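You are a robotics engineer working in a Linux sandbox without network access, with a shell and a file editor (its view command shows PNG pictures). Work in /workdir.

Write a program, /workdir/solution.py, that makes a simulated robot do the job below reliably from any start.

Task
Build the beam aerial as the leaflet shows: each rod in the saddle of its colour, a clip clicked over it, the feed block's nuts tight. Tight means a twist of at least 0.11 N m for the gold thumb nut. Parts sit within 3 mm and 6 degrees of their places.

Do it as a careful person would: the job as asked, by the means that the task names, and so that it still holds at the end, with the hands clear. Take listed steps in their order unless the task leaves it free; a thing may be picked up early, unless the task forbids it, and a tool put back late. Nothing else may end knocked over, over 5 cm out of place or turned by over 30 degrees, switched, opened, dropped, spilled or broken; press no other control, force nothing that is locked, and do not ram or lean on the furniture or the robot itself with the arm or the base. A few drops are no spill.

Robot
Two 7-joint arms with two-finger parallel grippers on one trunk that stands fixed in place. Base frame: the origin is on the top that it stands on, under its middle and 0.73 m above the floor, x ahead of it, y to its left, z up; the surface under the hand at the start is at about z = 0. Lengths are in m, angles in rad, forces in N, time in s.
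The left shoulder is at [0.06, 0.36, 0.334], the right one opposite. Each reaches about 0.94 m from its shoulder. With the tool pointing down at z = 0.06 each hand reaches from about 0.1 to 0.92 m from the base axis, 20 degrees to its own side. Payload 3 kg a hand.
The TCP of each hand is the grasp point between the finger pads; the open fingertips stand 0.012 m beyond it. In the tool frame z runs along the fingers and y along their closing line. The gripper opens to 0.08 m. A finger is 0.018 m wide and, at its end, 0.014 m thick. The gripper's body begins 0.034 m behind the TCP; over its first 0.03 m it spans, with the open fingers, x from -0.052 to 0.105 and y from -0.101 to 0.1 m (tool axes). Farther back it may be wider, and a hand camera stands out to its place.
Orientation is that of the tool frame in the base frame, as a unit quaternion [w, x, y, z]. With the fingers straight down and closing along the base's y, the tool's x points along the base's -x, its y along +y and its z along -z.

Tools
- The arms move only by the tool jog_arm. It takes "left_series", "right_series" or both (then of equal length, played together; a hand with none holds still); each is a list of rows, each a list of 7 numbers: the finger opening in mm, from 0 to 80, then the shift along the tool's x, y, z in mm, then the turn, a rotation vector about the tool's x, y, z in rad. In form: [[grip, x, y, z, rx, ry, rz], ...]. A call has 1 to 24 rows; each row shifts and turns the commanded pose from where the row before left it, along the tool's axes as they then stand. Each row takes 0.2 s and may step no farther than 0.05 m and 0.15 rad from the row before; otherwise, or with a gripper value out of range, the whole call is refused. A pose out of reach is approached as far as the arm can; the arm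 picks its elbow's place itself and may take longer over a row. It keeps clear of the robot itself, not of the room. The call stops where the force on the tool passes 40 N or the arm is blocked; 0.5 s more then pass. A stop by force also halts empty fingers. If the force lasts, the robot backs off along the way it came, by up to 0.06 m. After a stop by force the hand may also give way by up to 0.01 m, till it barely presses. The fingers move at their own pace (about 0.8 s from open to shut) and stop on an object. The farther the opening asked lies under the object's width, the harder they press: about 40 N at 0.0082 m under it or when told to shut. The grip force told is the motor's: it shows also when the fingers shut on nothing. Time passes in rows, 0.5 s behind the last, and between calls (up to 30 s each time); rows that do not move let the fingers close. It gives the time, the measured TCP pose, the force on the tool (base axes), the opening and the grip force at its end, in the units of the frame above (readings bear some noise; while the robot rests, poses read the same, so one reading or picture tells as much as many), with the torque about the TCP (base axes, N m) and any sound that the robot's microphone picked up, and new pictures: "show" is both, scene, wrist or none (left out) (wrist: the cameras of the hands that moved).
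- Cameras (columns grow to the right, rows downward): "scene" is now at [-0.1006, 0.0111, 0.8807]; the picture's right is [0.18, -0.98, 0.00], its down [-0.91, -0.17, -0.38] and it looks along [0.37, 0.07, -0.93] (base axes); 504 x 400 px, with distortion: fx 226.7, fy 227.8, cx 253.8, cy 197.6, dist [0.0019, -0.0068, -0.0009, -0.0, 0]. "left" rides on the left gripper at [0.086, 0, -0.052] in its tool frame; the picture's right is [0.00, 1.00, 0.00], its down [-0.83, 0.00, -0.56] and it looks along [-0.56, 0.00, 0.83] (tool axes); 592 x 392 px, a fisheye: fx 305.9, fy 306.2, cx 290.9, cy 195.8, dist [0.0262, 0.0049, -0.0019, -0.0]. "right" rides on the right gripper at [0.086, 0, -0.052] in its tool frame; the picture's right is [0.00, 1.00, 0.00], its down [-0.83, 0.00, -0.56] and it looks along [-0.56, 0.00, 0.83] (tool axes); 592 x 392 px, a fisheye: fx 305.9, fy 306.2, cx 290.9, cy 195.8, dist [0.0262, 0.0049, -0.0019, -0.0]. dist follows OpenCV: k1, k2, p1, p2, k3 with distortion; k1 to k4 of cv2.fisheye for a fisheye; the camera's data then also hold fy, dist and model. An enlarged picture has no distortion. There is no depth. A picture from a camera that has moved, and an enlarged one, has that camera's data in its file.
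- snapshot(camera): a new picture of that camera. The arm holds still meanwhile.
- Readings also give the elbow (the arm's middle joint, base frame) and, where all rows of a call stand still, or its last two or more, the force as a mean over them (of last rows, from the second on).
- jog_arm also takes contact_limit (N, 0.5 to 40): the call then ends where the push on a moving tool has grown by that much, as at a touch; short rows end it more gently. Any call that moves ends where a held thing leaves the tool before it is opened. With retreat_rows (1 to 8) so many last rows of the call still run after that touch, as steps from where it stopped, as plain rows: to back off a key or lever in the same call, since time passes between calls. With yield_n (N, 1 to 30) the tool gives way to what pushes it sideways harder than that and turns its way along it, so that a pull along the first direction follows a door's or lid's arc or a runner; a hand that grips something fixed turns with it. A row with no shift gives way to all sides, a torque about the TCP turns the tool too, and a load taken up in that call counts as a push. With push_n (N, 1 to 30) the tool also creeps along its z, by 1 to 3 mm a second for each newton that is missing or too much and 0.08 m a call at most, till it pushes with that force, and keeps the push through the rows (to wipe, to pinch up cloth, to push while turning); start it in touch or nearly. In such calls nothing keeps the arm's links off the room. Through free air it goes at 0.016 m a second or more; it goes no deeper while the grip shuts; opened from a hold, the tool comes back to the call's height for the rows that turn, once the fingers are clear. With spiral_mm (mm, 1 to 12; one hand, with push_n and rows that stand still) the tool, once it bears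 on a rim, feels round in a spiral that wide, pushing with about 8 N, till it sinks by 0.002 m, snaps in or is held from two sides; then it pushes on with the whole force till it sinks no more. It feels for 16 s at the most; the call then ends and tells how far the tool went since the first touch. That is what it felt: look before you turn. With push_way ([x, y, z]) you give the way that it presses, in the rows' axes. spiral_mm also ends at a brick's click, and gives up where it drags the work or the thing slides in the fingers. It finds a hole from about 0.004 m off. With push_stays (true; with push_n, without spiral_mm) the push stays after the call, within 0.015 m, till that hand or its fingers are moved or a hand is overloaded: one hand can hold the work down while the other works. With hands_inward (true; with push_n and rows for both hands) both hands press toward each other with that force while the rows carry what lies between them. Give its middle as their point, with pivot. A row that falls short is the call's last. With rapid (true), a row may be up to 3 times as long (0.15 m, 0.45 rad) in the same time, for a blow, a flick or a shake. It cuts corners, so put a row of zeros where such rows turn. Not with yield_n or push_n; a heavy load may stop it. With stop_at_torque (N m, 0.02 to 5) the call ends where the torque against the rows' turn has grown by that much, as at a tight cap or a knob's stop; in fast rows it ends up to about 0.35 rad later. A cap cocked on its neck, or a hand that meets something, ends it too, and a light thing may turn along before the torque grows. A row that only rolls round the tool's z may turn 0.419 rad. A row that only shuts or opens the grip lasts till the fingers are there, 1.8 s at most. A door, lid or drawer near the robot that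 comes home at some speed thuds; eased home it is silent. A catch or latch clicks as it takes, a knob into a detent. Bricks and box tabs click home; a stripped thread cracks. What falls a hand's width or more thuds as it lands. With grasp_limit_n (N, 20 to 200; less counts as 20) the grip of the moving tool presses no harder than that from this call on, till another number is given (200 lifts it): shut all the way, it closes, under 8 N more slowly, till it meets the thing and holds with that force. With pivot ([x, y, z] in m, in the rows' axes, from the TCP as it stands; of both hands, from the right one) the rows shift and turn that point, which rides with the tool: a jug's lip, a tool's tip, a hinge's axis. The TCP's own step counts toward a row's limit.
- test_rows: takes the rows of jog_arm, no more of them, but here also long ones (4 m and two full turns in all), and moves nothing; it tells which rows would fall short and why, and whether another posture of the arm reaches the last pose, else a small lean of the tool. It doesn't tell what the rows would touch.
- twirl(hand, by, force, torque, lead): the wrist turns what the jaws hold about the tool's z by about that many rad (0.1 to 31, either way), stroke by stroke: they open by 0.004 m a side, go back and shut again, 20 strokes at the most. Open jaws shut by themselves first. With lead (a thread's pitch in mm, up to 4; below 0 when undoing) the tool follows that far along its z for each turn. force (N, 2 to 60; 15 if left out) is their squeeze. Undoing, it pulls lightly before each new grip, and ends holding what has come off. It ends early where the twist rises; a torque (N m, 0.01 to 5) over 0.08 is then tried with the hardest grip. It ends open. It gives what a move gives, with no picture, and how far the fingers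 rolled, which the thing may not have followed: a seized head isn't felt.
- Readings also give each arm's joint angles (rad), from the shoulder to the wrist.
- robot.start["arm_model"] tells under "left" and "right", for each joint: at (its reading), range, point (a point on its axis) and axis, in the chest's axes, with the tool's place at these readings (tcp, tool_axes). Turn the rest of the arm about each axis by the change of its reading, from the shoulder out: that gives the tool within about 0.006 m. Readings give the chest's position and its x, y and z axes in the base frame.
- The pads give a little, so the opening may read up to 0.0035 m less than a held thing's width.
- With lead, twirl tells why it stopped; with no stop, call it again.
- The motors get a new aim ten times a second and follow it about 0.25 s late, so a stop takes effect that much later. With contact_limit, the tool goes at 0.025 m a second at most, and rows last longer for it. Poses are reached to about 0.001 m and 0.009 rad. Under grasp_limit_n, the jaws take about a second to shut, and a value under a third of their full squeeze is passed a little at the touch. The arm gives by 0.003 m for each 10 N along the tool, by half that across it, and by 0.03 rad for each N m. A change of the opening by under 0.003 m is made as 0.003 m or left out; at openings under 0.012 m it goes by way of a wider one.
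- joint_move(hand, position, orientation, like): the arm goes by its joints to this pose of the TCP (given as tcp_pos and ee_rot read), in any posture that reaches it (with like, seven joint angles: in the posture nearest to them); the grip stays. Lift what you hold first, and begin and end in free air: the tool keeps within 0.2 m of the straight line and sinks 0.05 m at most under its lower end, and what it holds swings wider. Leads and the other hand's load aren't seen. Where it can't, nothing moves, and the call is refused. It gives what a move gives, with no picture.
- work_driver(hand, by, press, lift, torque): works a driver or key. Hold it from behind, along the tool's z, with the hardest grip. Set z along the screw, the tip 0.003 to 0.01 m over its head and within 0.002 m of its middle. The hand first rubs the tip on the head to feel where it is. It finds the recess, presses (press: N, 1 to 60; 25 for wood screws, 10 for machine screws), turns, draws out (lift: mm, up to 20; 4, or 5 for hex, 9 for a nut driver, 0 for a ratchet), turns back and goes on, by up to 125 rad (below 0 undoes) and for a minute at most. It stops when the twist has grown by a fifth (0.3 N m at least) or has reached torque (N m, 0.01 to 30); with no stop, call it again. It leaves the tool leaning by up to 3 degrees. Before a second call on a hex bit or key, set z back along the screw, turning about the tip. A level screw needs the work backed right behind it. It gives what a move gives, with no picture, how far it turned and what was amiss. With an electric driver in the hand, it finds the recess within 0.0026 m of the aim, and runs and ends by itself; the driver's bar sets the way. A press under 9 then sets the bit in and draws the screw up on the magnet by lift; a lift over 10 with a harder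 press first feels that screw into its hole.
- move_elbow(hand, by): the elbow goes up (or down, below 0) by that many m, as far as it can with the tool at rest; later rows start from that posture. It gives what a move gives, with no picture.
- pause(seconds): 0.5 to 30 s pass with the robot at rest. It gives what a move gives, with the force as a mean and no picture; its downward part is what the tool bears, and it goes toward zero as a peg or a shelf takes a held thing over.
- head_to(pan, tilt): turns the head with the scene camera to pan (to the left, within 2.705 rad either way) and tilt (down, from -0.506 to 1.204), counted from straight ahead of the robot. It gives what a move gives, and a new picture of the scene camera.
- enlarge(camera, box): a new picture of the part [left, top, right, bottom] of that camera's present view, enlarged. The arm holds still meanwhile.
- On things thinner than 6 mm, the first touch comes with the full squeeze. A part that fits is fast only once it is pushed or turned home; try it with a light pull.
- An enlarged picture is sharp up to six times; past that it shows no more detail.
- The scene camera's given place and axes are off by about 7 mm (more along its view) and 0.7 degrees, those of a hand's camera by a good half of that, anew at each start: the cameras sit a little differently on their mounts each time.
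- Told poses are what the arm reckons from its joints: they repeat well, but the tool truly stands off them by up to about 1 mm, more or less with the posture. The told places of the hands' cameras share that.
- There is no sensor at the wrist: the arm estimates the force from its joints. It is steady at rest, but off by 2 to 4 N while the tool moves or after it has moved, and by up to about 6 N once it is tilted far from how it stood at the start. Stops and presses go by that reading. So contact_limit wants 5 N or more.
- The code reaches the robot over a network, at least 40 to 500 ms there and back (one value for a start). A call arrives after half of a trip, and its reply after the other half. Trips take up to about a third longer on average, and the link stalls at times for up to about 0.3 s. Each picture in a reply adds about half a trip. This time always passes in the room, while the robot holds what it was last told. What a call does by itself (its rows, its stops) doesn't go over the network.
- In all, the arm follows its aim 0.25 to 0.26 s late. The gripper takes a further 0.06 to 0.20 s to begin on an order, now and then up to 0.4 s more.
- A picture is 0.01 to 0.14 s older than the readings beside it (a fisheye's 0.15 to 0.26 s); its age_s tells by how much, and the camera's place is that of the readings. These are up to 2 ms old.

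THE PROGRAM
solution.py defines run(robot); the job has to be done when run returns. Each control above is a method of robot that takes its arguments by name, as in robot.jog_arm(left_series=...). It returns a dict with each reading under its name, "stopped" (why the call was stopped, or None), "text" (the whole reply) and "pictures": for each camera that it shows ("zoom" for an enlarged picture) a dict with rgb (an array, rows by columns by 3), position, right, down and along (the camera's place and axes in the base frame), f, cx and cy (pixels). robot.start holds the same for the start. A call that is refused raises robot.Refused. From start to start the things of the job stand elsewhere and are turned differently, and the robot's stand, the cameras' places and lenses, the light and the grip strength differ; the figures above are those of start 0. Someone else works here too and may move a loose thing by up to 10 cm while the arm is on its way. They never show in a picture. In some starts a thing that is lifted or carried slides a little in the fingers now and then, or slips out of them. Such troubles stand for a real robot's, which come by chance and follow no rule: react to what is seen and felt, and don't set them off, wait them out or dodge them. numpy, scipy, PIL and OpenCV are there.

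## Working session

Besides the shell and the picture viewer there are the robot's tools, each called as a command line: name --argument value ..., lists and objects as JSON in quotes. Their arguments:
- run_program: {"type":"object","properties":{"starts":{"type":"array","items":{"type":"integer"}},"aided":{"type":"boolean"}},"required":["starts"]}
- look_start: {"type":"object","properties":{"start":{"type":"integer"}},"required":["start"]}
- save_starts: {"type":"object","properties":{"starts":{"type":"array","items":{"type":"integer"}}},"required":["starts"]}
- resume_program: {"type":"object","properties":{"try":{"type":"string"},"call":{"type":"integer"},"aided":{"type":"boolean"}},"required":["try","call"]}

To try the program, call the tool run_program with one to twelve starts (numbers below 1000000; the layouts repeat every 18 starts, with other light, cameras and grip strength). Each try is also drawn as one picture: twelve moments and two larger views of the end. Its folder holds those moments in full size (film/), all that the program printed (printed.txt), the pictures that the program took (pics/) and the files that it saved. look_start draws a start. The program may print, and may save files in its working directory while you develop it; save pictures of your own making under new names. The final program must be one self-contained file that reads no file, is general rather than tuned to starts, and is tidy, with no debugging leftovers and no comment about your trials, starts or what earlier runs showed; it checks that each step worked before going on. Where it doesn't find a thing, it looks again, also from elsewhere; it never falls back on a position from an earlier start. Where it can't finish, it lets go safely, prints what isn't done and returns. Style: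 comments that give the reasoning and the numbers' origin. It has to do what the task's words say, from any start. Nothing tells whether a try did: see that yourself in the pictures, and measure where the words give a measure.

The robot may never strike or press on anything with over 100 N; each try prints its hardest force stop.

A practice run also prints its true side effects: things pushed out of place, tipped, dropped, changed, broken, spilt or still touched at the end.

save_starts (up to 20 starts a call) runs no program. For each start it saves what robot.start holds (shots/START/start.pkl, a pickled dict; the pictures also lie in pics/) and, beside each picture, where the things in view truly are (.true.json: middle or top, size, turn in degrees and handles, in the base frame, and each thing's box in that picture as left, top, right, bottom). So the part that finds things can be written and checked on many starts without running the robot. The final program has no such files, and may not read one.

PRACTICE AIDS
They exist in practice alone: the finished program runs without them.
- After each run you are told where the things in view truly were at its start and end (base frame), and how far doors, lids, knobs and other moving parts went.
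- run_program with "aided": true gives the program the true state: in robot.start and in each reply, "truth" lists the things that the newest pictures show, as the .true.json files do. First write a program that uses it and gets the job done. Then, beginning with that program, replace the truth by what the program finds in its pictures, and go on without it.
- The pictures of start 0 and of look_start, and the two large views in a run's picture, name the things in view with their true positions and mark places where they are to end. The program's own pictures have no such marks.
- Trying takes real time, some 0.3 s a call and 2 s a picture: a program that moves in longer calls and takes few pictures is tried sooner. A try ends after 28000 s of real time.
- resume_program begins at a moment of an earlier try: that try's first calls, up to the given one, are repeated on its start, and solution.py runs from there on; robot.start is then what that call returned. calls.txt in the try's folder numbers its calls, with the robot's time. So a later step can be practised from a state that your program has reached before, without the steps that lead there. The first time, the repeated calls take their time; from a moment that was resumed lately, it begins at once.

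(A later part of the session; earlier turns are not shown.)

```bash
cd /workdir; cat src/j_plan.py
```

```text
# ----------------------------------------------------------------------------------------
# Planning the next move of a part. A part that can be taken from straight above goes to its
# seat. One that lies awkwardly is first moved to open bench; one on its side is tipped upright;
# one that the fingers can't get at, as under the aerial, is raked out with a rod.
# ----------------------------------------------------------------------------------------

SIZE = {kind: np.ptp(corners, axis=0) for kind, corners in CORNERS.items()}
PLAY = 10 * MM  # how much wider than the part the jaws open
# A rod's slope in the fingers is unsure by 2 degrees. So a rake's tip is first pressed on the bench,
# which turns the rod between the pads, and then lifted by this much: it would stick if it dragged.
DIP = shift(z=-6 * MM)


class Grasp:
    """A way to take a resting part. gripped is the part's pose once the jaws have shut. If it
    were set down on the same spot, the tool would end at down and the part at rest."""

    def __init__(self, cost, tool, width, opening, gripped, down=None, rest=None):
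        self.cost, self.tool, self.width, self.opening = cost, tool, width, min(opening, 0.08)
        self.gripped = gripped
        self.down = tool if down is None else down
        self.rest = gripped if rest is None else rest
        self.grip = inverse(tool) @ gripped


def fitting_grasps(kind, P):
    """Grasps from above, with the fingertips high enough to clear the seat. The block is taken
    beside its rods, across its width; the others across their x. A slight lean keeps the wrist
    off the shoulder where a saddle stands close before it."""
    if P[2, 2] < 0.9:
        return
    if kind == "block":
        places = [((x, 0, 8), yaw, 0, 28) for x in (-22, 22) for yaw in (90, 270)]
    elif kind == "nut":
        places = [((0, 0, 9), yaw, 0, 17.5) for yaw in range(0, 360, 30)]
    else:
        height, width = (10.5, 27) if kind == "clip" else (12.5, 14)
        places = [((0, 0, height), yaw, lean, width) for lean in (0, 14, -14) for yaw in (0, 180)]
    for at, yaw, lean, width in places:
        # It leans about a line 8 mm beyond the TCP, where the pads bear.
        tool = downward(np.array(at) * MM, yaw * DEG) @ about(8 * MM * UP, (0, lean * DEG, 0))
        tool = shift(z=abs(lean) / 10 * MM) @ tool
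        yield Grasp(abs(lean) / 35, P @ tool, width * MM, width * MM + PLAY, P)


def tipping_grasps(kind, P):
    """Grasps that turn a clip or nut by a quarter towards upright. The hand can lean 50 degrees
    with its camera up and 30 with it down before it nears the bench; the part falls the last 10."""
    if P[2, 2] > 0.9 or kind not in ("clip", "nut"):
        return
    if P[2, 2] > -0.9:
        tops = [unit(P[:3, 2] * [1, 1, 0])]
    else:
        tops = [(P @ turn(z=a * DEG))[:3, 1] for a in range(0, 360, 30 if kind == "nut" else 180)]
    middle = P[:3, 3]
    for top, lean in itertools.product(tops, (50 * DEG, -30 * DEG)):
        axis = np.cross(top, UP)
        rest = resting(kind, about(middle, 90 * DEG * axis) @ P)
        tipped = resting(kind, about(middle, 80 * DEG * axis) @ P)
        # The TCP is 17.5 mm up both before and after, which keeps the fingertips 3 mm up.
        at = middle + (17.5 * MM - middle[2]) * UP + (17.5 * MM - rest[2, 3]) * top
        tool = downward(at, bearing(axis) + np.pi * (lean > 0)) @ turn(y=lean)
        width = np.ptp(carry(P, CORNERS[kind]) @ axis)
        yield Grasp(0.2 * (lean < 0), tool, width, width + PLAY, P, tipped @ inverse(P) @ tool, rest)


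def holds(kind, P):
    """Where the jaws can hold a part just to move it: cost, place and closing line in the part's
    frame, width, the most skew in degrees, and how high up the fingertips may be (all in mm)."""
    x, y, z = np.eye(3)
    if kind == "nut" and abs(P[2, 2]) > 0.9:
        return [(0, 0 * x, spun(z, a * DEG)[0], 17.5, 0, 10) for a in range(0, 180, 15)]
    if kind == "nut":
        return [(0, 0 * x, unit(np.cross(P[2, :3], z)), 17.5, 24, 7), (0.3, 0 * x, z, 13, 24, 10)]
    if kind == "clip":  # A pad fits between its legs, so across them it is taken at one leg.
        found = [(0, 0 * x, x, 27, 24, 12)]
        found += [(0.4, s * 11 * x, line, width, 12, 12)
                  for s in (-1, 1) for line, width in ((y, 16), (z, 20.6))]
        return [hold for hold in found if abs(P[2, :3] @ hold[2]) < 0.5]
    if kind == "block":
        return ([(0, s * 24 * x, y, 28, 12, 10) for s in (-1, 1)] + [(0.3, 0 * x, x, 68, 0, 10)]
                + [(0.4 + abs(s) / 100, s * y, x, 6, 36, 7) for s in (-74, -55, -30, 30, 55, 74)])
    end = ROD_LENGTH[kind] / 2 - 8
    return [(0, 0 * x, x, 14, 24, 11)] + [(0.2 + abs(s) / 200, s * y, x, 6, 36, 7)
                                          for s in (-end, -45, -25, 25, 45, end)]


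def side_grasps(kind, P):
    """Grasps at the holds, the plainest first. Leaning and rolling keep the hand's wide body off
    the boom; a skewed grasp turns the part as the jaws shut."""
    places = holds(kind, P)
    choices = [(hold[0] + (lean / 50) ** 2 + (roll / 14) ** 2 + (skew / 24) ** 2, k, flip, lean, roll, skew)
               for k, hold in enumerate(places) for flip in (0, 180) for lean in (0, 18, 34, 48, -15, -28)
               for skew in range(-hold[4], hold[4] + 1, 12) for roll in (0, -5, 5, -9, 9, -13, 13)]
    for cost, k, flip, lean, roll, skew in sorted(choices):
        _, place, line, width, _, highest = places[k]
        at, opening = carry(P, place * MM), max((width + 0.4 * abs(skew)) * MM + PLAY, 0.018)
        # The outer edge of the lower finger, 14 mm thick, starts 2.7 mm over the bench. The upper
        # one of a rolled hand must still come down beside the part as the jaws shut.
        if 2.7 + (14 + opening / MM / 2 + width / 2) * np.sin(abs(roll) * DEG) > highest:
            continue
        tool = (downward(at, bearing(P[:3, :3] @ line) + (flip + skew) * DEG)
                @ turn(x=roll * DEG) @ turn(y=lean * DEG) @ shift(z=-6 * MM))
        tips = carry(tool, hand_points(opening)[HAND_TRAVEL[:, 1] != 0])[:, 2].min()
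        yield Grasp(cost, shift(z=2.7 * MM - tips) @ tool, width * MM, opening, about(at, skew * DEG * UP) @ P)


def end_grasps(kind, P):
    """A rod close alongside the boom leaves the hand no room across it. It is taken by the ends
    of its hub, with the fingertips 1.2 mm off the shaft; leaning, they cover 5 mm of a corner."""
    for lean, flip in itertools.product((34, 45, -28), (0, 180)) if kind in COLOURS else ():
        tool = downward(P[:3, 3], bearing(P[:3, 1]) + flip * DEG) @ turn(y=lean * DEG)
        yield Grasp(2.0, tool @ shift(z=-16.2 * MM), 22 * MM, 22 * MM + PLAY, P)


def shaft_grasps(kind, P):
    """Grasps square to the shaft of a rod, or of the block's rods, however it leans. Off the bench
    its height is less sure, so the jaws take it 4 mm deeper and open wider."""
    level = resting(kind, lengthwise(P[:3, 3], P[:3, 1] * [1, 1, 0]))
    up = lengthwise(P[:3, 3], P[:3, 1]) @ shift(z=-4 * MM * aloft(P)) @ inverse(level)
    for grasp in side_grasps(kind, level):
        if grasp.width < 0.01 and abs(grasp.tool[:3, 1] @ level[:3, 0]) > 0.9999:
            yield Grasp(grasp.cost, up @ grasp.tool, grasp.width, grasp.opening + 6 * MM * aloft(P), P, grasp.tool, level)


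def moving_grasps(kind, P):
    """All grasps that are good enough to move a part, the plainest first."""
    if aloft(P):
        return shaft_grasps(kind, P)
    return heapq.merge(side_grasps(kind, P), end_grasps(kind, P), key=lambda grasp: grasp.cost)


class Move:
    """One pick and place. Ways are lists of poses that start low and end at travel height."""

    def __init__(self, part, arm, grasp, cost, joints, way_in, way_out):
        self.part, self.arm, self.grasp, self.cost, self.joints = part, arm, grasp, cost, joints
        self.way_in, self.way_out = way_in, way_out
        self.seated = None  # the part's pose in the boom's frame, if it goes to its seat
        self.rest = self.way_down = self.way_off = None  # else its next pose on the bench
        self.next_joints = None
        self.sweep = None  # what a rod that serves as a rake does on its way


class Sweep:
    """The tool's poses on an arc that pushes the target to the end; the ways down to the arc and up
    from it; the arm's joints before them."""

    def __init__(self, target, arc, end):
        self.target, self.arc, self.end = target, arc, end
        self.way_in = self.way_out = self.joints = None


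class Planner:
    def __init__(self, room, arms, bench, barred, part, seat):
        self.room, self.arms, self.part, self.kind = room, arms, part, part.kind
        self.seat, self.bench, self.barred = seat, bench, barred
        last = max(k for k, other in enumerate(SEATS) if other.kind == part.kind)
        self.now, self.later = room.cloud(part), room.cloud(part, seats=SEATS[:last])
        self.seatings = {}

    def free(self, way, opening, cloud, margin):
        """Whether the hand can follow the way without touching the bench or what lies on it."""
        if carry(way[0], hand_points(opening))[:, 2].min() < 1.5 * MM:
            return False
        near = cloud.data[cloud.query_ball_point(way[0][:3, 3], 0.17)]
        steps = [way[0]] + [T for A, B in zip(way, way[1:]) for T in between(A, B, 0.012, 0.1)]
        return all(hand_gap(T, opening, near) > margin for T in steps)

    def approach(self, tool, opening, P, cloud, margin):
        """The open hand's way up from a part at P: back along the fingers first, or straight."""
        if hand_gap(tool, opening, carry(P, SKINS[self.kind])) < 1 * MM:
            return None
        for back in (0.025, 0.0) if tool[2, 2] > -0.99 else (0.0,):
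            way = [tool, tool @ shift(z=-back)]
            way.append(raised(way[-1], hand_points(opening)))
            if self.free(way, opening, cloud, margin):
                return way
        return None

    def carried(self, grasp):
        return np.vstack([hand_points(grasp.width), carry(grasp.grip, CORNERS[self.kind])])

    def departure(self, grasp, P, cloud, margin):
        """The way out with the part at P: straight up, or first level out from under the boom, with a
        turn if the part is hemmed in."""
        held = carry(grasp.grip, SKINS[self.kind])
        at_rest = cloud.query(carry(P, SKINS[self.kind]))[0].min()
        # Between two skins the distance reads up to 2.5 mm too long. What lies on top is free.
        need = 0 if aloft(P) else min(margin + 2.5 * MM, at_rest - 0.5 * MM)
        low = shift(z=3 * MM) @ grasp.tool
        for spin, length in itertools.product((0, 20, -20, 40, -40), (0, 0.025, 0.05, 0.08, 0.12)):
            for a in range(0, 360 if length else 1, 30):
                slide = length * (self.room.boom @ turn(z=a * DEG))[:3, 0]
                out = pose(slide) @ about(low[:3, 3], spin * DEG * UP) @ low
                passed = itertools.chain(
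                    (shift(z=z * MM) @ out for z in (36, 24, *range(0, 80, 4))),
                    (T for B in [out] for T in between(low, B, 0.004, 0.03)))
                if all(cloud.query(carry(T, held), distance_upper_bound=0.02)[0].min() > need
                       for T in passed):
                    way = [low, out, raised(out, self.carried(grasp))]
                    if self.free(way, grasp.width, cloud, min(margin, 2 * MM)):
                        return way
        return None

    def reach(self, arm, ways, outlines, easy):
        """The arm's cost and joints for ways that begin at one pose, or None. Where easy, with
        enough in hand that a part some mm off its place can still be reached."""
        other = arm.other.chain.links(arm.other.park)
        for way, outline in zip(ways, outlines):
            points = np.vstack([carry(T, wary(outline)) for T in way])
            if self.room.gap(points, other).min() < 0.012 * easy:
                return None
        found = arm.posture(ways[0][0], [way[1:] for way in ways], 0.2 if easy else 0.12)
        return found if found and found[0] < (1.0 if easy else 3.0) else None

    def takes(self, grasp, P, arms, margin, easy=False, later=False):
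        """A move for each of the arms that can take the part at P with the grasp, now or when the
        part's turn has come."""
        cloud = self.later if later else self.now
        way_in = self.approach(grasp.tool, grasp.opening, P, cloud, margin)
        if way_in is None:
            return []
        arms = [arm for arm in arms if norm(grasp.tool[:3, 3] - arm.chain.shoulder) < 0.95
                and not self.barred(arm, grasp.tool)]
        arms = [arm for arm in arms if self.reach(arm, [way_in], [hand_points(grasp.opening)], easy)]
        way_out = arms and self.departure(grasp, P, cloud, margin)
        if not way_out or self.view_of(arms[0], way_in[-1], P) < 0.5:
            return []
        moves = []
        for arm in arms:
            found = self.reach(arm, [way_in, way_out], [hand_points(grasp.opening), self.carried(grasp)], easy)
            if found:
                # Time counts a little: a rad of travel takes 1.5 s.
                cost = grasp.cost + found[0] + 0.1 * np.abs(found[1] - arm.joints).max()
                cost += 0.4 * (not arm.other.stands_at(arm.other.park)) - 0.3 * arm.is_near(way_in[-1])
                moves.append(Move(self.part, arm, grasp, cost, found[1], way_in, way_out))
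        return moves

    def view_of(self, arm, T, P):
        """The share of the part that the camera would see with the tool at T."""
        view, points = arm.camera_at(T), carry(P, SKINS[self.kind][::5])
        things = [(SHAPES[kind], T) for kind, T in self.room.things(self.part)
                  if kind == "boom" or T[2, 3] > 0.03]
        return np.mean(view.shows(view.project(points)) & ~hidden(view.eye, points, things))

    def seating(self, arm, grip):
        """The easiest way for the arm to hold the part over its seat: cost, joints and pose."""
        if self.kind == "nut":  # round, so any grip comes to the same
            grip = inverse(downward(inverse(grip)[:3, 3], 0))
        key = arm.hand, tuple(np.round(grip, 3).ravel())
        if key not in self.seatings:
            found = []
            for yaw in range(0, 360, 90 if self.kind == "nut" else 180):
                tool = self.room.boom @ self.seat.pose @ turn(z=yaw * DEG) @ inverse(grip)
                outline = np.vstack([hand_points(0.04), carry(grip, CORNERS[self.kind])])
                reach = not self.barred(arm, tool) and self.reach(
                    arm, [[tool, raised(tool, outline)]], [outline], False)
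                if reach and reach[0] < 1.5:
                    found.append((*reach, tool))
            self.seatings[key] = found
        return self.seatings[key]

    def fittings(self, P, arms, margin, easy=False):
        """Moves that take the part from P to its seat."""
        for grasp in fitting_grasps(self.kind, P):
            able = [arm for arm in arms if self.seating(arm, grasp.grip)]
            for move in self.takes(grasp, P, able, margin, easy, easy) if able else []:
                cost, move.next_joints, tool = min(
                    self.seating(move.arm, grasp.grip),
                    key=lambda found: found[0] + 0.1 * np.abs(found[1] - move.joints).max())
                move.cost += cost + 0.1 * np.abs(move.next_joints - move.joints).max()
                move.seated = inverse(self.room.boom) @ tool @ grasp.grip
                yield move

    def ready(self, P, arms):
        """Whether one of the arms can easily get the part further from P."""
        tippings = (self.takes(grasp, P, arms, 8 * MM, True, True) for grasp in tipping_grasps(self.kind, P))
        return any(self.fittings(P, arms, 8 * MM, True)) or any(tippings)

    def stage(self, move):
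        """Finds the move a spot on the bench from which the part is ready to go on, if
        possible in the same hand. Tells whether there is one."""
        arm, grasp = move.arm, move.grasp
        here, goal = grasp.rest[:3, 3] * [1, 1, 0], (self.room.boom @ self.seat.pose)[:3, 3]
        spots = self.bench.spots()
        # The hand wants about 0.13 m from tall things and 0.09 m from other parts, and an arm
        # is at ease about 0.5 m from its shoulder.
        tall = self.later.data[:, 2] > 0.025
        to_tall, to_low = (cKDTree(self.later.data[some, :2]).query(spots[:, :2])[0] for some in (tall, ~tall))
        to_tall = np.minimum(to_tall, capsule_gap(spots, *self.room.trunk) - 0.03)
        effort = (0.4 * norm(spots - here) + 0.3 * norm(spots - goal)
                  + 0.6 * ramp(to_tall, 0.13, 0.03) + 0.4 * ramp(to_low, 0.09, 0.03)
                  + 2 * ramp(np.abs(norm((spots - arm.chain.shoulder)[:, :2]) - 0.52), 0.1, 0.6))
        yaws = np.arange(-180, 180, 30) * DEG
        effort = effort[:, None] + 0.03 * np.abs(yaws)
        effort += np.random.default_rng(0).uniform(0, 0.25, effort.shape)  # for variety early on
        fallback, tried = None, 0
        for index in np.argsort(effort, axis=None)[:1500]:
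            level = pose(spots[index // len(yaws)], yaws[index % len(yaws)] * UP) @ pose(-here)
            rest, tool = level @ grasp.rest, level @ grasp.down
            points = carry(rest, SKINS[self.kind][::4])
            if self.later.query(points, distance_upper_bound=0.03)[0].min() < 0.025 or not self.bench.bears(points):
                continue
            way = self.approach(tool, grasp.opening, level @ grasp.down @ grasp.grip, self.now, 8 * MM)
            if way is None or self.barred(arm, tool):
                continue
            down = [tool, raised(tool, self.carried(grasp))]
            found = self.reach(arm, [down, way], [self.carried(grasp), hand_points(grasp.opening)], False)
            tried += 1
            if found and found[0] < 2:
                choice = rest, down, way, found[1]
                if self.ready(rest, [arm]):
                    fallback = choice
                    break
                if fallback is None and self.ready(rest, [arm.other]):
                    fallback = choice
            if tried > (50 if fallback else 200):
                break
        if fallback:
            move.rest, move.way_down, move.way_off, move.next_joints = fallback
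        return bool(fallback)

    def best(self, grasps, margin):
        """The cheapest move with one of the grasps that has a spot to go to."""
        moves = []
        for grasp in grasps:
            if len(moves) > 11 or (moves and grasp.cost > min(move.cost for move in moves) - 0.3):
                break
            moves += self.takes(grasp, self.part.pose, self.arms, margin)
        return next((move for move in sorted(moves, key=lambda move: move.cost)[:4]
                     if self.stage(move)), None)

    def fitting_move(self, most=3.5):
        moves = [move for move in self.fittings(self.part.pose, self.arms, 3 * MM) if move.cost < most]
        return min(moves, key=lambda move: move.cost, default=None)

    def tipping_move(self):
        return self.best(tipping_grasps(self.kind, self.part.pose), 5 * MM)

    def clearing_move(self):
        P = self.part.pose
        return self.best(moving_grasps(self.kind, P), 5 * MM) or self.best(moving_grasps(self.kind, P), 2 * MM)

    def sweeps(self, grasp, target):
        """Arcs on which the rod's free end pushes the target out into the open, the best first.
        The rod is square to its way, so that the target doesn't slide along it, and its tip reaches
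        18 mm past the target. It slopes by 17 degrees, which keeps the hand above the aerial."""
        room, at, found = self.room, target.pose[:3, 3], []
        cloud = room.cloud(self.part, target)
        held, hand = carry(grasp.grip, SKINS[self.kind][::2]), wary(hand_points(grasp.width))
        gap_at_first = min(0.015, cloud.query(at)[0] - MM)

        def clear(T):
            rod = carry(T, held)
            gaps = cloud.query(rod, distance_upper_bound=0.02)[0], capsule_gap(rod, *room.trunk), room.wall_gap(rod)
            return (np.min(gaps) > 6 * MM and room.gap(carry(T, hand)).min() > 0
                    and self.free([T], grasp.width, cloud, 5 * MM))

        for yaw, way, radius in itertools.product(range(0, 360, 15), (-1, 1), (0.07, 0.13, 0.25)):
            frame = pose(at * [1, 1, 0], yaw * DEG * UP)  # Its y points to the hand.
            behind = (way * carry(inverse(frame) @ target.pose, CORNERS[target.kind])[:, 0]).min() - 0.011
            tip = frame @ shift(way * behind, -18 * MM, 0.5 * MM) @ turn(x=17 * DEG)
            rod = tip @ shift(y=ROD_LENGTH[self.kind] / 2 * MM)
            start = rod @ turn(z=np.pi * (inverse(grasp.grip)[1, 3] < 0)) @ inverse(grasp.grip)
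            arc, end = [], at
            for length in np.arange(0, 0.24 * self.free([DIP @ start], grasp.width, cloud, 3 * MM), 0.01):
                spin = about(carry(frame, (way * behind, radius, 0)), way * length / radius * UP)
                # At 0.13 m from everything tall, a hand can take a part any way round.
                if (room.leeway(end) > 0.13 or cloud.query(carry(spin, at))[0] < gap_at_first
                        or not clear(spin @ start)):
                    break
                arc, end = arc + [spin @ start], carry(spin, at)
            gain = room.leeway(end) - room.leeway(at)
            if gain > 0.04 and self.bench.bears(end[None]):
                found.append((0.002 * len(arc) - gain, Sweep(target, arc, end)))
        return [sweep for _, sweep in sorted(found, key=lambda pair: pair[0])]

    def raking_move(self, target):
        """A move of the rod, held by one end, that sweeps the target out on its way."""
        def way_up(grasp, tool, cloud):
            there = Grasp(0, tool, grasp.width, grasp.opening, tool @ grasp.grip)
            return self.departure(there, there.gripped, cloud, 4 * MM)

        P, after = self.part.pose, self.room.cloud(self.part, target)
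        for grasp in shaft_grasps(self.kind, P):
            if abs(inverse(grasp.grip)[1, 3]) < 0.055:
                continue
            moves = self.takes(grasp, P, self.arms, 4 * MM)
            for sweep in self.sweeps(grasp, target)[:24] if moves else ():
                sweep.way_in, sweep.way_out = way_up(grasp, sweep.arc[0], self.now), way_up(grasp, sweep.arc[-1], after)
                if not (sweep.way_in and sweep.way_out):
                    continue
                way = sweep.way_in[::-1] + sweep.arc[::3] + sweep.way_out
                for move in moves:
                    found = self.reach(move.arm, [way[:1], way], [hand_points(grasp.width)] * 2, False)
                    if found and not self.barred(move.arm, sweep.arc[0]) and self.stage(move):
                        move.sweep, sweep.joints = sweep, found[1]
                        return move
        return None

    def gets_shut_in(self):
        """Whether the steps before the part's turn would make it harder to get at, or it would
        hinder them."""
        P = self.part.pose
        if aloft(P):
            return True
        if self.room.cloud(*self.room.loose(), seats=SEATS).query(carry(P, SKINS[self.kind]))[0].min() > 0.13:
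            return False

        def plainest(most, later):
            grasps = itertools.takewhile(lambda grasp: grasp.cost < most, moving_grasps(self.kind, P))
            return next((grasp.cost for grasp in grasps
                         if self.takes(grasp, P, self.arms, 5 * MM, later=later)), None)

        cost = plainest(2.5, False)
        return cost is None or plainest(max(0.6, cost + 0.2), True) is None
```

```bash
cd /workdir; cat src/k_sight.py
```

```text
# ----------------------------------------------------------------------------------------
# Looking: the boom and the leaflet first, then the cameras' errors, then the parts.
# ----------------------------------------------------------------------------------------

SADDLES = [solid for solid in SHAPES["boom"] if solid.stuff in COLOURS and solid.reach > 0.02]
BOOM_ROOM = box((-258, 232), 30, (30, WALL), "pale")
MOSAIC_ZOOM = 4  # gives about a pixel to the mm on the bench
# Big and gaudy parts are looked for first, so that a rod's tip isn't taken for a nut, nor its
# shaft for a clip. Each has the stuff and the size of the blob that gives it away.
MARKS = {"block": ("black", 0.03), **{colour: (colour, 0.016) for colour in COLOURS},
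         "nut": ("gold", 0.016), "clip": ("steel", 0.024)}
# A find's worth is its score times the share of its outline that a fit bears out. That is 0.5
# to 0.8 for a part in plain view, about 0.25 in glaring sun, and under 0.3 for a stray blob.
SURE, DOUBTFUL = 0.33, 0.17
# The space round the aerial, in the boom's frame, in which a dropped rod can come to lean on it.
AIR = np.moveaxis(np.mgrid[-0.37:0.35:0.004, -0.15:0.15:0.004, 0:0.14:0.004], 0, -1)


def lying(kind):
    """The ways a part can lie on the bench, the likeliest first, each at all its yaws."""
    if kind == "clip":  # on its side, its legs, its back or one leg
        ways = [((90, 0), 360, 15), ((0, 0), 180, 15), ((180, 0), 180, 15), ((0, 90), 360, 15)]
    elif kind == "nut":
        ways = [((0, 0), 1, 1), ((180, 0), 1, 1), ((90, 0), 360, 20)]
    else:
        ways = [((0, 0), 180, 4)]
    return [[resting(kind, turn(z=yaw * DEG) @ turn(x * DEG, y * DEG)) for yaw in range(0, span, step)]
            for (x, y), span, step in ways]


LYING = {kind: lying(kind) for kind in MARKS}


def level_spread(length, angle):
    return [length, length, 0, 0, 0, angle]


def tinted(survey, kind, T):
    """How far, from 0 to 1, the colours bear out a find by edges. The sun leaves a part its
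    colour only on the sides, a tenth of what is seen; in shade a clip's back can look black."""
    stuff = SHAPES[kind][0].stuff
    solids = [solid for solid in SHAPES[kind] if solid.stuff == stuff]
    own, *others = survey.shares(solids, T, [stuff, *COLOURS])
    if stuff in ("steel", "black"):
        return ramp(own, 0.1, 0.25)
    return ramp(own, 0.02, 0.12) * (own > 0.8 * max(others))


def identify(survey, kind, centre, slack, favoured=None):
    """The worth and the pose of the best find of that kind near the centre, by its colours or,
    if these leave doubt, by its edges. Of two ways of lying that look alike, the favoured
    pose's wins, or else the likeliest."""
    solids, best = SHAPES[kind], (0.0, None)
    up = (LYING[kind][0][0] if favoured is None else favoured)[2, :3]
    for way in (survey.match, survey.trace):
        matches = [way(solids, poses, centre * [1, 1, 0], slack) for poses in LYING[kind]]
        for score, T in matches:
            if score < max(0.28, 0.72 * max(score for score, _ in matches)):
                continue
            angle = {"clip": 14, "nut": 14 * (abs(T[2, 2]) < 0.5)}.get(kind, 4) * DEG
            for size in (1, 0.4):
                T, share = fit(survey.view, solids, T, level_spread(3.5 * MM * size, angle * size),
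                               blockers=survey.blockers)
            if way == survey.trace:  # Edges are thin, so it is the fitted pose's score that counts.
                score = way(solids, [T], np.zeros(3), MM)[0] * tinted(survey, kind, T)
            alike = np.abs(T[2, :2] ** 2 - up[:2] ** 2).max() < 0.5 or kind == "nut"
            worth = score * share * (1.0 if alike and abs(T[2, 2] - up[2]) < 0.5 else 0.92)
            best = max(best, (worth, T), key=lambda found: found[0])
        if best[0] > 0.55:
            break
    return best


def place_boom(view, table, guess, blockers):
    """The boom's pose in the view of a camera that may be 30 mm off, and the share found."""
    turns = [turn(z=bearing(guess[:3, 0]) + a * DEG) for a in (-2, -1, 0, 1, 2)]
    T = Survey(view, table).match(SADDLES, turns, guess[:3, 3] * [1, 1, 0], 0.032, 2 * MM)[1]
    for length, angle in ((10 * MM, 1.5 * DEG), (2 * MM, 0.7 * DEG)):
        T, share = fit(view, SHAPES["boom"], T, [length] * 3 + [angle] * 3, blockers=blockers)
    return T, share


def distance_to(cells):
    return 0.01 * cv2.distanceTransform((~cells).astype(np.uint8), cv2.DIST_L2, 3)


class Bench:
    """A map of the bench in cells of 10 mm, with the boom in its middle."""

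    def __init__(self, room):
        self.room = room
        steps = np.arange(-100, 100) * 0.01
        self.cells = carry(room.boom, np.stack(np.meshgrid(steps, steps, [0]), -1)[:, :, 0])
        self.bare, self.taken, self.top = np.zeros((3, *self.cells.shape[:2]), bool)
        self.free = None  # how far round each cell a part can be set down

    def index(self, points):
        local = carry(inverse(self.room.boom), points)
        return tuple(np.rint(local[..., k] / 0.01 + 100).astype(int).clip(0, 199) for k in (1, 0))

    def shown(self, survey):
        """The cells that are near enough, and seen steeply enough, to find a part on them."""
        sight = self.cells - survey.view.eye
        return ((survey.view.f[0] / norm(sight) > 650) & (unit(sight)[..., 2] < -0.45)
                & (survey.at("seen", self.cells) > 0.99))

    def note_top(self, survey):
        """The top is the rectangle round the broad bare stretches that hang together at the boom.
        The bench's pale rim, widened to a cell, parts it from brown things beyond."""
        maps, view = survey.maps, survey.view
        size = int(0.006 * view.f[0] / view.eye[2]) * 2 + 1
        maps["bare"] = cv2.erode(np.maximum(maps["table"], 1 - maps["seen"]), np.ones((size, size)))
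        self.bare |= (self.shown(survey) & (survey.at("bare", self.cells) > 0.5)
                      & (self.room.wall_gap(self.cells) > 0))
        labels = cv2.connectedComponents((distance_to(~self.bare) > 0.025).astype(np.uint8))[1]
        rows, columns = np.nonzero(np.isin(labels, labels[70:130, 70:130]) & (labels > 0))
        self.top[rows.min() - 2:rows.max() + 3, columns.min() - 2:columns.max() + 3] = True

    def note_clutter(self, survey):
        """Takes in a survey from which all known things are hidden. Strange things are those that
        are left, if they are bigger than a part that is still to be found."""
        room = self.room
        plain = survey.at("table", self.cells) + survey.at("pale", self.cells)
        self.taken |= self.shown(survey) & (plain < 0.3)
        strange = self.taken & ~self.bare & (distance_to(~self.top) > 0.015)
        known = cKDTree(np.vstack([carry(T, SKINS[kind])[:, :2] for kind, T in room.things()]))
        strange[strange] = known.query(self.cells[strange][:, :2])[0] > 0.03
        _, labels, stats, _ = cv2.connectedComponentsWithStats(strange.astype(np.uint8))
        strange &= stats[labels, cv2.CC_STAT_AREA] > 20
        room.clutter = np.vstack([self.cells[strange] + z * UP for z in (0.01, 0.03, 0.05, 0.07)])
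        # Holes of up to 50 mm are where known parts lay. Keep well off edges and strange things.
        level = distance_to(distance_to(self.bare) > 0.026) > 0.026
        self.free = np.minimum(distance_to(~level), distance_to(strange | ~self.top) - 0.07)

    def spots(self):
        return self.cells[::3, ::3][self.free[::3, ::3] > 0.045]

    def bears(self, points):
        return self.free[self.index(points)].min() > 0.015


class Sight:
    def __init__(self, robot, room, arms):
        self.robot, self.room, self.arms = robot, room, arms
        self.scene, self.fix = robot.start["pictures"]["scene"], None
        self.table = table_colour(self.scene["rgb"])
        self.bench = None
        self.phantoms = []  # kinds and places of finds that a close look didn't bear out
        self.glimpses = collections.deque(maxlen=5)  # the latest views since a part was moved

    def turn_head(self, pan, tilt):
        self.scene = self.robot.head_to(pan=pan, tilt=tilt)["pictures"]["scene"]
        self.table = table_colour(self.scene["rgb"])

    def survey(self, view, arm=None, without=None):
        """The survey of the head's view or the arm's, less the robot and all known things."""
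        survey = Survey(view, arm.table if arm else self.table)
        links = [[column[:5 if each is arm else 7] for column in each.chain.links(each.joints)]
                 for each in self.arms]
        survey.hide([], 0, [np.concatenate(column) for column in zip(*links)])
        survey.hide([], 0 if without else 14 * MM, self.room.trunk)
        survey.hide(self.room.solids(without), 2.5 * MM)
        survey.hide(arm.solids() if arm else [], 1 * MM)
        return survey

    def find_fixtures(self):
        """Finds the boom and the leaflet in the head's picture, turning the head if need be. That
        is good to 20 mm before the camera is calibrated, which is enough to move the arms."""
        room = self.room
        for head in (None, (0, 1.2), (0.5, 1.0), (-0.5, 1.0)):
            if head:
                self.turn_head(*head)
            survey = Survey(View(self.scene, self.fix), self.table)
            score, boom = find_boom(survey)
            if score < 0.3:  # A stray blob of one colour gives a sixth.
                continue
            room.boom = boom if self.fix is None else room.boom
            turns = [turn(z=bearing(boom[:3, 0]) + a * DEG) for a in range(-12, 13, 3)]
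            T = boom @ shift(y=0.2)  # It stands somewhere behind the boom and faces it.
            for slack in (0.24, 0.03):
                score, T = survey.match(SHAPES["leaflet"], turns, T[:3, 3], slack, 6 * MM)
            if score > 0.35:
                room.leaflet = fit(survey.view, SHAPES["leaflet"], T, level_spread(0.015, 3 * DEG))[0]
                return
        raise Setback("the boom and the leaflet aren't to be seen")

    def calibrate_hand(self, arm):
        """Looks at the boom from four sides, two heights and both ends; that tells the camera's
        error on its mount from the boom's pose."""
        room, stands = self.room, []
        parked = arm.other.chain.links(arm.other.park)
        for side in range(4):
            choices = []
            for x in (-0.14, -0.05, 0.04, 0.12):
                T = downward(carry(room.boom, (x, 0, 0.13 + 0.07 * (side % 2))),
                             bearing(room.boom[:3, 0]) + side * np.pi / 2)
                found = room.gap(carry(T, hand_points(0.08)), parked).min() > 0.02 and arm.posture(T, spare=0.2)
                if found:
                    choices.append((found[0] + (2 if side < 2 else -2) * x, found[1]))
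            stands += sorted(choices, key=lambda pair: pair[0])[:1]
        seen = []
        for _, joints in sorted(stands, key=lambda pair: -pair[1][6]):
            try:
                arm.travel(joints)
            except Setback:
                continue
            along = (arm.tcp - room.boom)[:3, 3] @ room.boom[:3, 0]
            view = arm.look(carry(room.boom, [(along + x, 0, 0.05) for x in (-0.11, 0.11)]))
            arm.table = table_colour(view.rgb)
            T, share = place_boom(view, arm.table, room.boom, arm.solids())
            if share > 0.4:
                seen.append((view, T, arm.solids()))
        if len(seen) < 2:
            raise Setback(f"the {arm.hand} hand's camera doesn't see the boom")
        arm.fix, arm.boom = calibrate(*zip(*seen))

    def mosaic(self):
        """The head's view of the bench within the arms' reach, put together from enlarged tiles."""
        view = View(self.scene, self.fix)
        ground = np.array([(x, y, z) for x in np.arange(-0.06, 0.9, 0.02)
                           for y in np.arange(-0.74, 0.75, 0.02) for z in (0, 0.04)])
        ground = ground[(self.room.wall_gap(ground) > 0) & (norm(ground) < 0.9)]
        pixels = view.project(ground).clip(0, view.size - 1)
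        low, high = pixels.min(0), pixels.max(0)
        focal = MOSAIC_ZOOM * view.f[0]
        centre, size = MOSAIC_ZOOM * (view.centre - low), (MOSAIC_ZOOM * (high - low)).astype(int)
        lens = {name: self.scene[name] for name in ("position", "right", "down", "along")}
        lens.update(f=focal, cx=centre[0], cy=centre[1], rgb=np.zeros((size[1], size[0], 3), np.uint8))
        flat = (np.stack(np.meshgrid(*map(np.arange, size)), -1) - centre) / focal
        points = carry(view.told, np.dstack([flat, np.ones(size[::-1])]))
        counts = np.ceil(size / view.size[0]).astype(int)
        for index in itertools.product(*map(range, counts)):
            first, last = size * index // counts, size * np.add(index, 1) // counts
            # Tiles overlap a little, since the enlarged picture is free of the lens's distortion.
            frame = np.r_[low + first / MOSAIC_ZOOM - 4, low + last / MOSAIC_ZOOM + 4]
            frame = frame.clip(0, np.tile(view.size, 2)).astype(int).tolist()
            tile = View(self.robot.enlarge(camera="scene", box=frame)["pictures"]["zoom"])
            part = np.s_[first[1]:last[1], first[0]:last[0]]
            lens["rgb"][part] = cv2.remap(tile.rgb, tile.project(points[part]).astype(np.float32), None,
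                                          cv2.INTER_CUBIC, borderMode=cv2.BORDER_REPLICATE)
        return View(lens, self.fix)

    def overview(self):
        """Parks the arms and looks for the missing parts from the head. The first time, the
        boom, whose pose the hands have measured, calibrates the head's camera."""
        for arm in self.arms:
            arm.retire()
        self.turn_head(0, 1.2)
        view = self.mosaic()
        if self.bench is None:
            T, share = place_boom(view, self.table, self.room.boom, [])
            self.fix = calibrate([view], [T], [[]], self.room.boom)[0] if share > 0.4 else np.eye(4)
            view = View(view.picture, self.fix)
            self.bench = Bench(self.room)
        self.find_fixtures()
        return self.gather(self.survey(view))

    def missing(self, kind):
        return sum(seat.kind == kind for seat in SEATS) - sum(part.kind == kind for part in self.room.parts)

    def within_reach(self, points):
        """The robot stands at the bench's front edge, and an arm reaches 0.94 m. The leaflet's
        pale corners would pass for clips."""
        room = self.room
        reach = np.min([norm(points - arm.chain.shoulder) for arm in self.arms], 0)
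        return ((points[..., 0] > -0.03) & (reach < 0.94) & (room.wall_gap(points) > 0)
                & (capsule_gap(points, *room.trunk) > -0.01)
                & (LEAFLET_ROOM.gap(carry(inverse(room.leaflet), points + 5 * MM * UP)) > 5 * MM))

    def close_up(self, arm, kind, T, without=None):
        """The survey of an enlarged picture of a part at T, by the arm's camera or the head's."""
        corners = carry(T, CORNERS[kind])
        points = np.vstack([corners + 0.018 * way for way in np.r_[np.eye(3)[:2], -np.eye(3)[:2]]])
        view = arm.look(points) if arm else enlarged(
            self.robot, "scene", View(self.scene, self.fix), points, self.fix)
        return self.survey(view, arm, without)

    def take_finds(self, survey, arm, kind, places, slack):
        """Notes the missing parts of a kind that lie at the places. A doubtful find gets a
        second look, enlarged, which is sharper and is exposed for that spot."""
        finds = [identify(survey, kind, place, slack) for place in places]
        done, looks = [part.pose[:3, 3] for part in self.room.loose(kind)], 0
        for worth, T in sorted(finds, key=lambda found: -found[0]):
            if worth < DOUBTFUL or not self.missing(kind):
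                break
            at, seen = T[:3, 3], survey
            if not self.within_reach(at) or any(norm(other - at) < 0.016 for other in done):
                continue
            done.append(at)
            strikes = sum(other == kind and norm(place - at) < 0.012 for other, place in self.phantoms)
            need = SURE + 0.09 * min(strikes, 2)
            if looks < 4 and not (worth > need + 0.1 and survey.on_bench(SHAPES[kind], T)):
                looks, seen = looks + 1, self.close_up(arm, kind, T)
                print("doubt", kind, round(worth, 2), T[:3, 3])
                worth, T = identify(seen, kind, at, 0.012)
            if worth > need and seen.on_bench(SHAPES[kind], T) and self.within_reach(T[:3, 3]):
                print("found", kind, round(worth, 2), T[:3, 3], T[2, :3].round())
                self.room.parts.append(Part(kind, T))
                survey.hide([(SHAPES[kind], T)], 2.5 * MM)

    def find_aloft(self, kind):
        """Notes a rod or the block that has fallen onto the aerial. One view can't tell its height
        and tilt, so it takes several to place its coloured ends. Its edges then tell its roll."""
        things = self.room.solids()
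        ends = [solid for solid in SHAPES[kind] if solid.stuff in COLOURS and solid.middle[1] > 0.02][0]
        spots = coloured_spots(self.glimpses, ends.stuff, things, carry(self.room.boom, AIR))
        best = 0.0, None
        for a, b in itertools.combinations(spots, 2):
            T = lengthwise((a + b) / 2, b - a)
            if not aloft(T) or abs(norm(b - a) / 2 - ends.middle[1]) > 0.4 * ends.reach:
                continue
            views = [view for view, _ in self.glimpses if view.shows(view.project(T[:3, 3]), 10)]
            spread = [2 * MM] * 3 + [1.5 * DEG, 15 * DEG, 1.5 * DEG]
            for roll in range(-90, 90, 20) if kind == "block" else (-30, 0, 30):
                fitted, shares = T @ turn(y=roll * DEG), []
                for view in sorted(views, key=lambda view: view.scale(T[:3, 3]))[-3:]:
                    fitted, share = fit(view, SHAPES[kind], fitted, spread, T[:3, :3], things)
                    shares.append(share)
                best = max(best, (np.mean(shares), fitted), key=lambda found: found[0])
        print("aloft", kind, len(self.glimpses), len(spots), round(best[0], 2), best[1] is not None and (best[1][:3, 3], best[1][:3, 1], best[1][:3, 2]))
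        if best[0] > 0.5:
            self.room.parts.append(Part(kind, best[1]))

    def gather(self, survey, arm=None):
        """Notes the missing parts that the survey shows: by their colours, and failing that, by
        knots of edges. Gives the cells that it shows clearly."""
        bench = self.bench
        bench.note_top(survey)
        self.glimpses.append((survey.view, survey.table))
        for kind in filter(self.missing, ("block", *COLOURS) if len(self.glimpses) > 1 else ()):
            self.find_aloft(kind)

        def on_bench(places):
            return list(places[self.within_reach(places) & bench.top[bench.index(places)]])

        for kind, (stuff, size) in MARKS.items():
            if not self.missing(kind):
                continue
            blobs = on_bench(survey.blobs(stuff, 0.01, size))
            if kind in COLOURS:  # A blob may be a rod's tip, with the hub hidden.
                blobs += [(a + b) / 2 for a, b in itertools.combinations(blobs[:6], 2)
                          if abs(norm(a - b) - (ROD_LENGTH[kind] - 14) * MM) < 0.01]
            self.take_finds(survey, arm, kind, blobs[:24], 0.4 * size)
        for kind in filter(self.missing, MARKS):
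            self.take_finds(survey, arm, kind, on_bench(survey.knots(0.008))[:24], 0.02)
        bench.note_clutter(survey)
        return distance_to(~bench.shown(survey)) > 0.02

    def all_found(self):
        return not any(self.missing(kind) for kind in MARKS)

    def best_stand(self, odds):
        """The arm, and its posture, whose camera has most of the odds in view; and those cells."""
        room, some = self.room, odds > 0.02 * odds.max()
        some[1::2] = some[:, 1::2] = False
        cells, stands = self.bench.cells[some] + 0.008 * UP, []
        walls = [([BOOM_ROOM], room.boom), (SHAPES["leaflet"], room.leaflet)]
        spots = self.bench.cells[30:135:10, 30:175:10][self.bench.top[30:135:10, 30:175:10]]
        for spot, yaw in itertools.product(spots[spots[:, 0] > 0.08], range(0, 360, 45)):
            T = downward(spot + 0.19 * UP, yaw * DEG)
            view = self.arms[0].camera_at(T)
            near = np.nonzero((norm(cells - view.eye) < 0.4) & view.shows(view.project(cells), 25))[0]
            rays = view.eye + np.linspace(0.3, 0.95, 5)[:, None, None] * (cells[near] - view.eye)
            near = near[~hidden(view.eye, cells[near], walls) & (capsule_gap(rays, *room.trunk).min(0) > 0)]
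            stands.append((odds[some][near].sum(), T, cells[near]))
        choices = []
        for gain, T, cells in sorted(stands, key=lambda stand: -stand[0]):
            if not gain or (choices and gain < 0.7 * max(choice[0] for choice in choices)):
                break
            for arm in self.arms:
                parked = arm.other.chain.links(arm.other.park)
                found = room.gap(carry(T, hand_points(0.08)), parked).min() > 0.02 and arm.posture(T, spare=0.15)
                if found and found[0] < 1.5:
                    choices.append((gain * (0.75 if arm.stands_at(arm.park) else 1), arm, found[1], cells))
        return max(choices, key=lambda choice: choice[0])[1:] if choices else None

    def comb(self, odds, views, found):
        """Looks with the hands' cameras where the odds of a find are best, till found()."""
        odds = odds * self.within_reach(self.bench.cells)
        for _ in range(views):
            stand = None if found() else self.best_stand(odds)
            if stand is None:
                return
            arm, joints, cells = stand
            odds[cKDTree(cells).query(self.bench.cells, distance_upper_bound=0.03)[0] < 1] *= 0.3
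            try:
                arm.travel(joints)
            except Setback:
                continue
            odds[self.gather(self.survey(arm.look(), arm), arm)] *= 0.05

    def search(self, found, near=None):
        """Looks for missing parts till found(): first near a place, if one is given; then from the
        head; then with the hands, above all where the head doesn't see."""
        for arm in self.arms:
            if not found() and not arm.stands_at(arm.park) and self.bench:
                arm.rise()
                self.gather(self.survey(arm.look(), arm), arm)
        if near is not None:
            self.comb(np.exp(-0.5 * (norm((self.bench.cells - near)[..., :2]) / 0.08) ** 2), 2, found)
        if not found():
            seen = self.overview()
            odds = np.exp(-0.5 * (norm(self.bench.cells - self.room.boom[:3, 3]) / 0.25) ** 2)
            self.comb(odds * np.where(seen, 0.03, 1), 14, found)

    def examine(self, arm, part):
        """Measures a loose part from close by. One that isn't there is struck off the list."""
        kind, expected = part.kind, part.pose
        survey = self.close_up(arm, kind, expected, part)
        if aloft(expected):  # About 0.7 of its outline is borne out if it is there.
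            T, share = refit(survey.view, kind, expected, survey.blockers)
            worth = share - 0.25
        else:
            # Of a part that is mostly hidden only the edges can tell. On the bench, over 0.75 of
            # its outline is borne out if it is there, and up to 0.6 by chance.
            T, share = fit(survey.view, SHAPES[kind], expected, level_spread(4 * MM, 8 * DEG),
                           blockers=survey.blockers)
            finds = (1.5 * (share - 0.47), T), identify(survey, kind, expected[:3, 3], 0.014, expected)
            worth, T = max(finds, key=lambda found: found[0])
        print("examine", part.kind, arm.hand, round(worth, 2), T is not None and ((T - part.pose)[:3, 3] / MM, T[2, :3]), round(share, 2))
        if worth < 0.8 * SURE:
            self.strike_off(part)
            raise Setback(f"the {kind} part isn't where it was seen")
        part.pose = T

    def strike_off(self, part):
        self.room.parts.remove(part)
        self.phantoms.append((part.kind, part.pose[:3, 3]))
```

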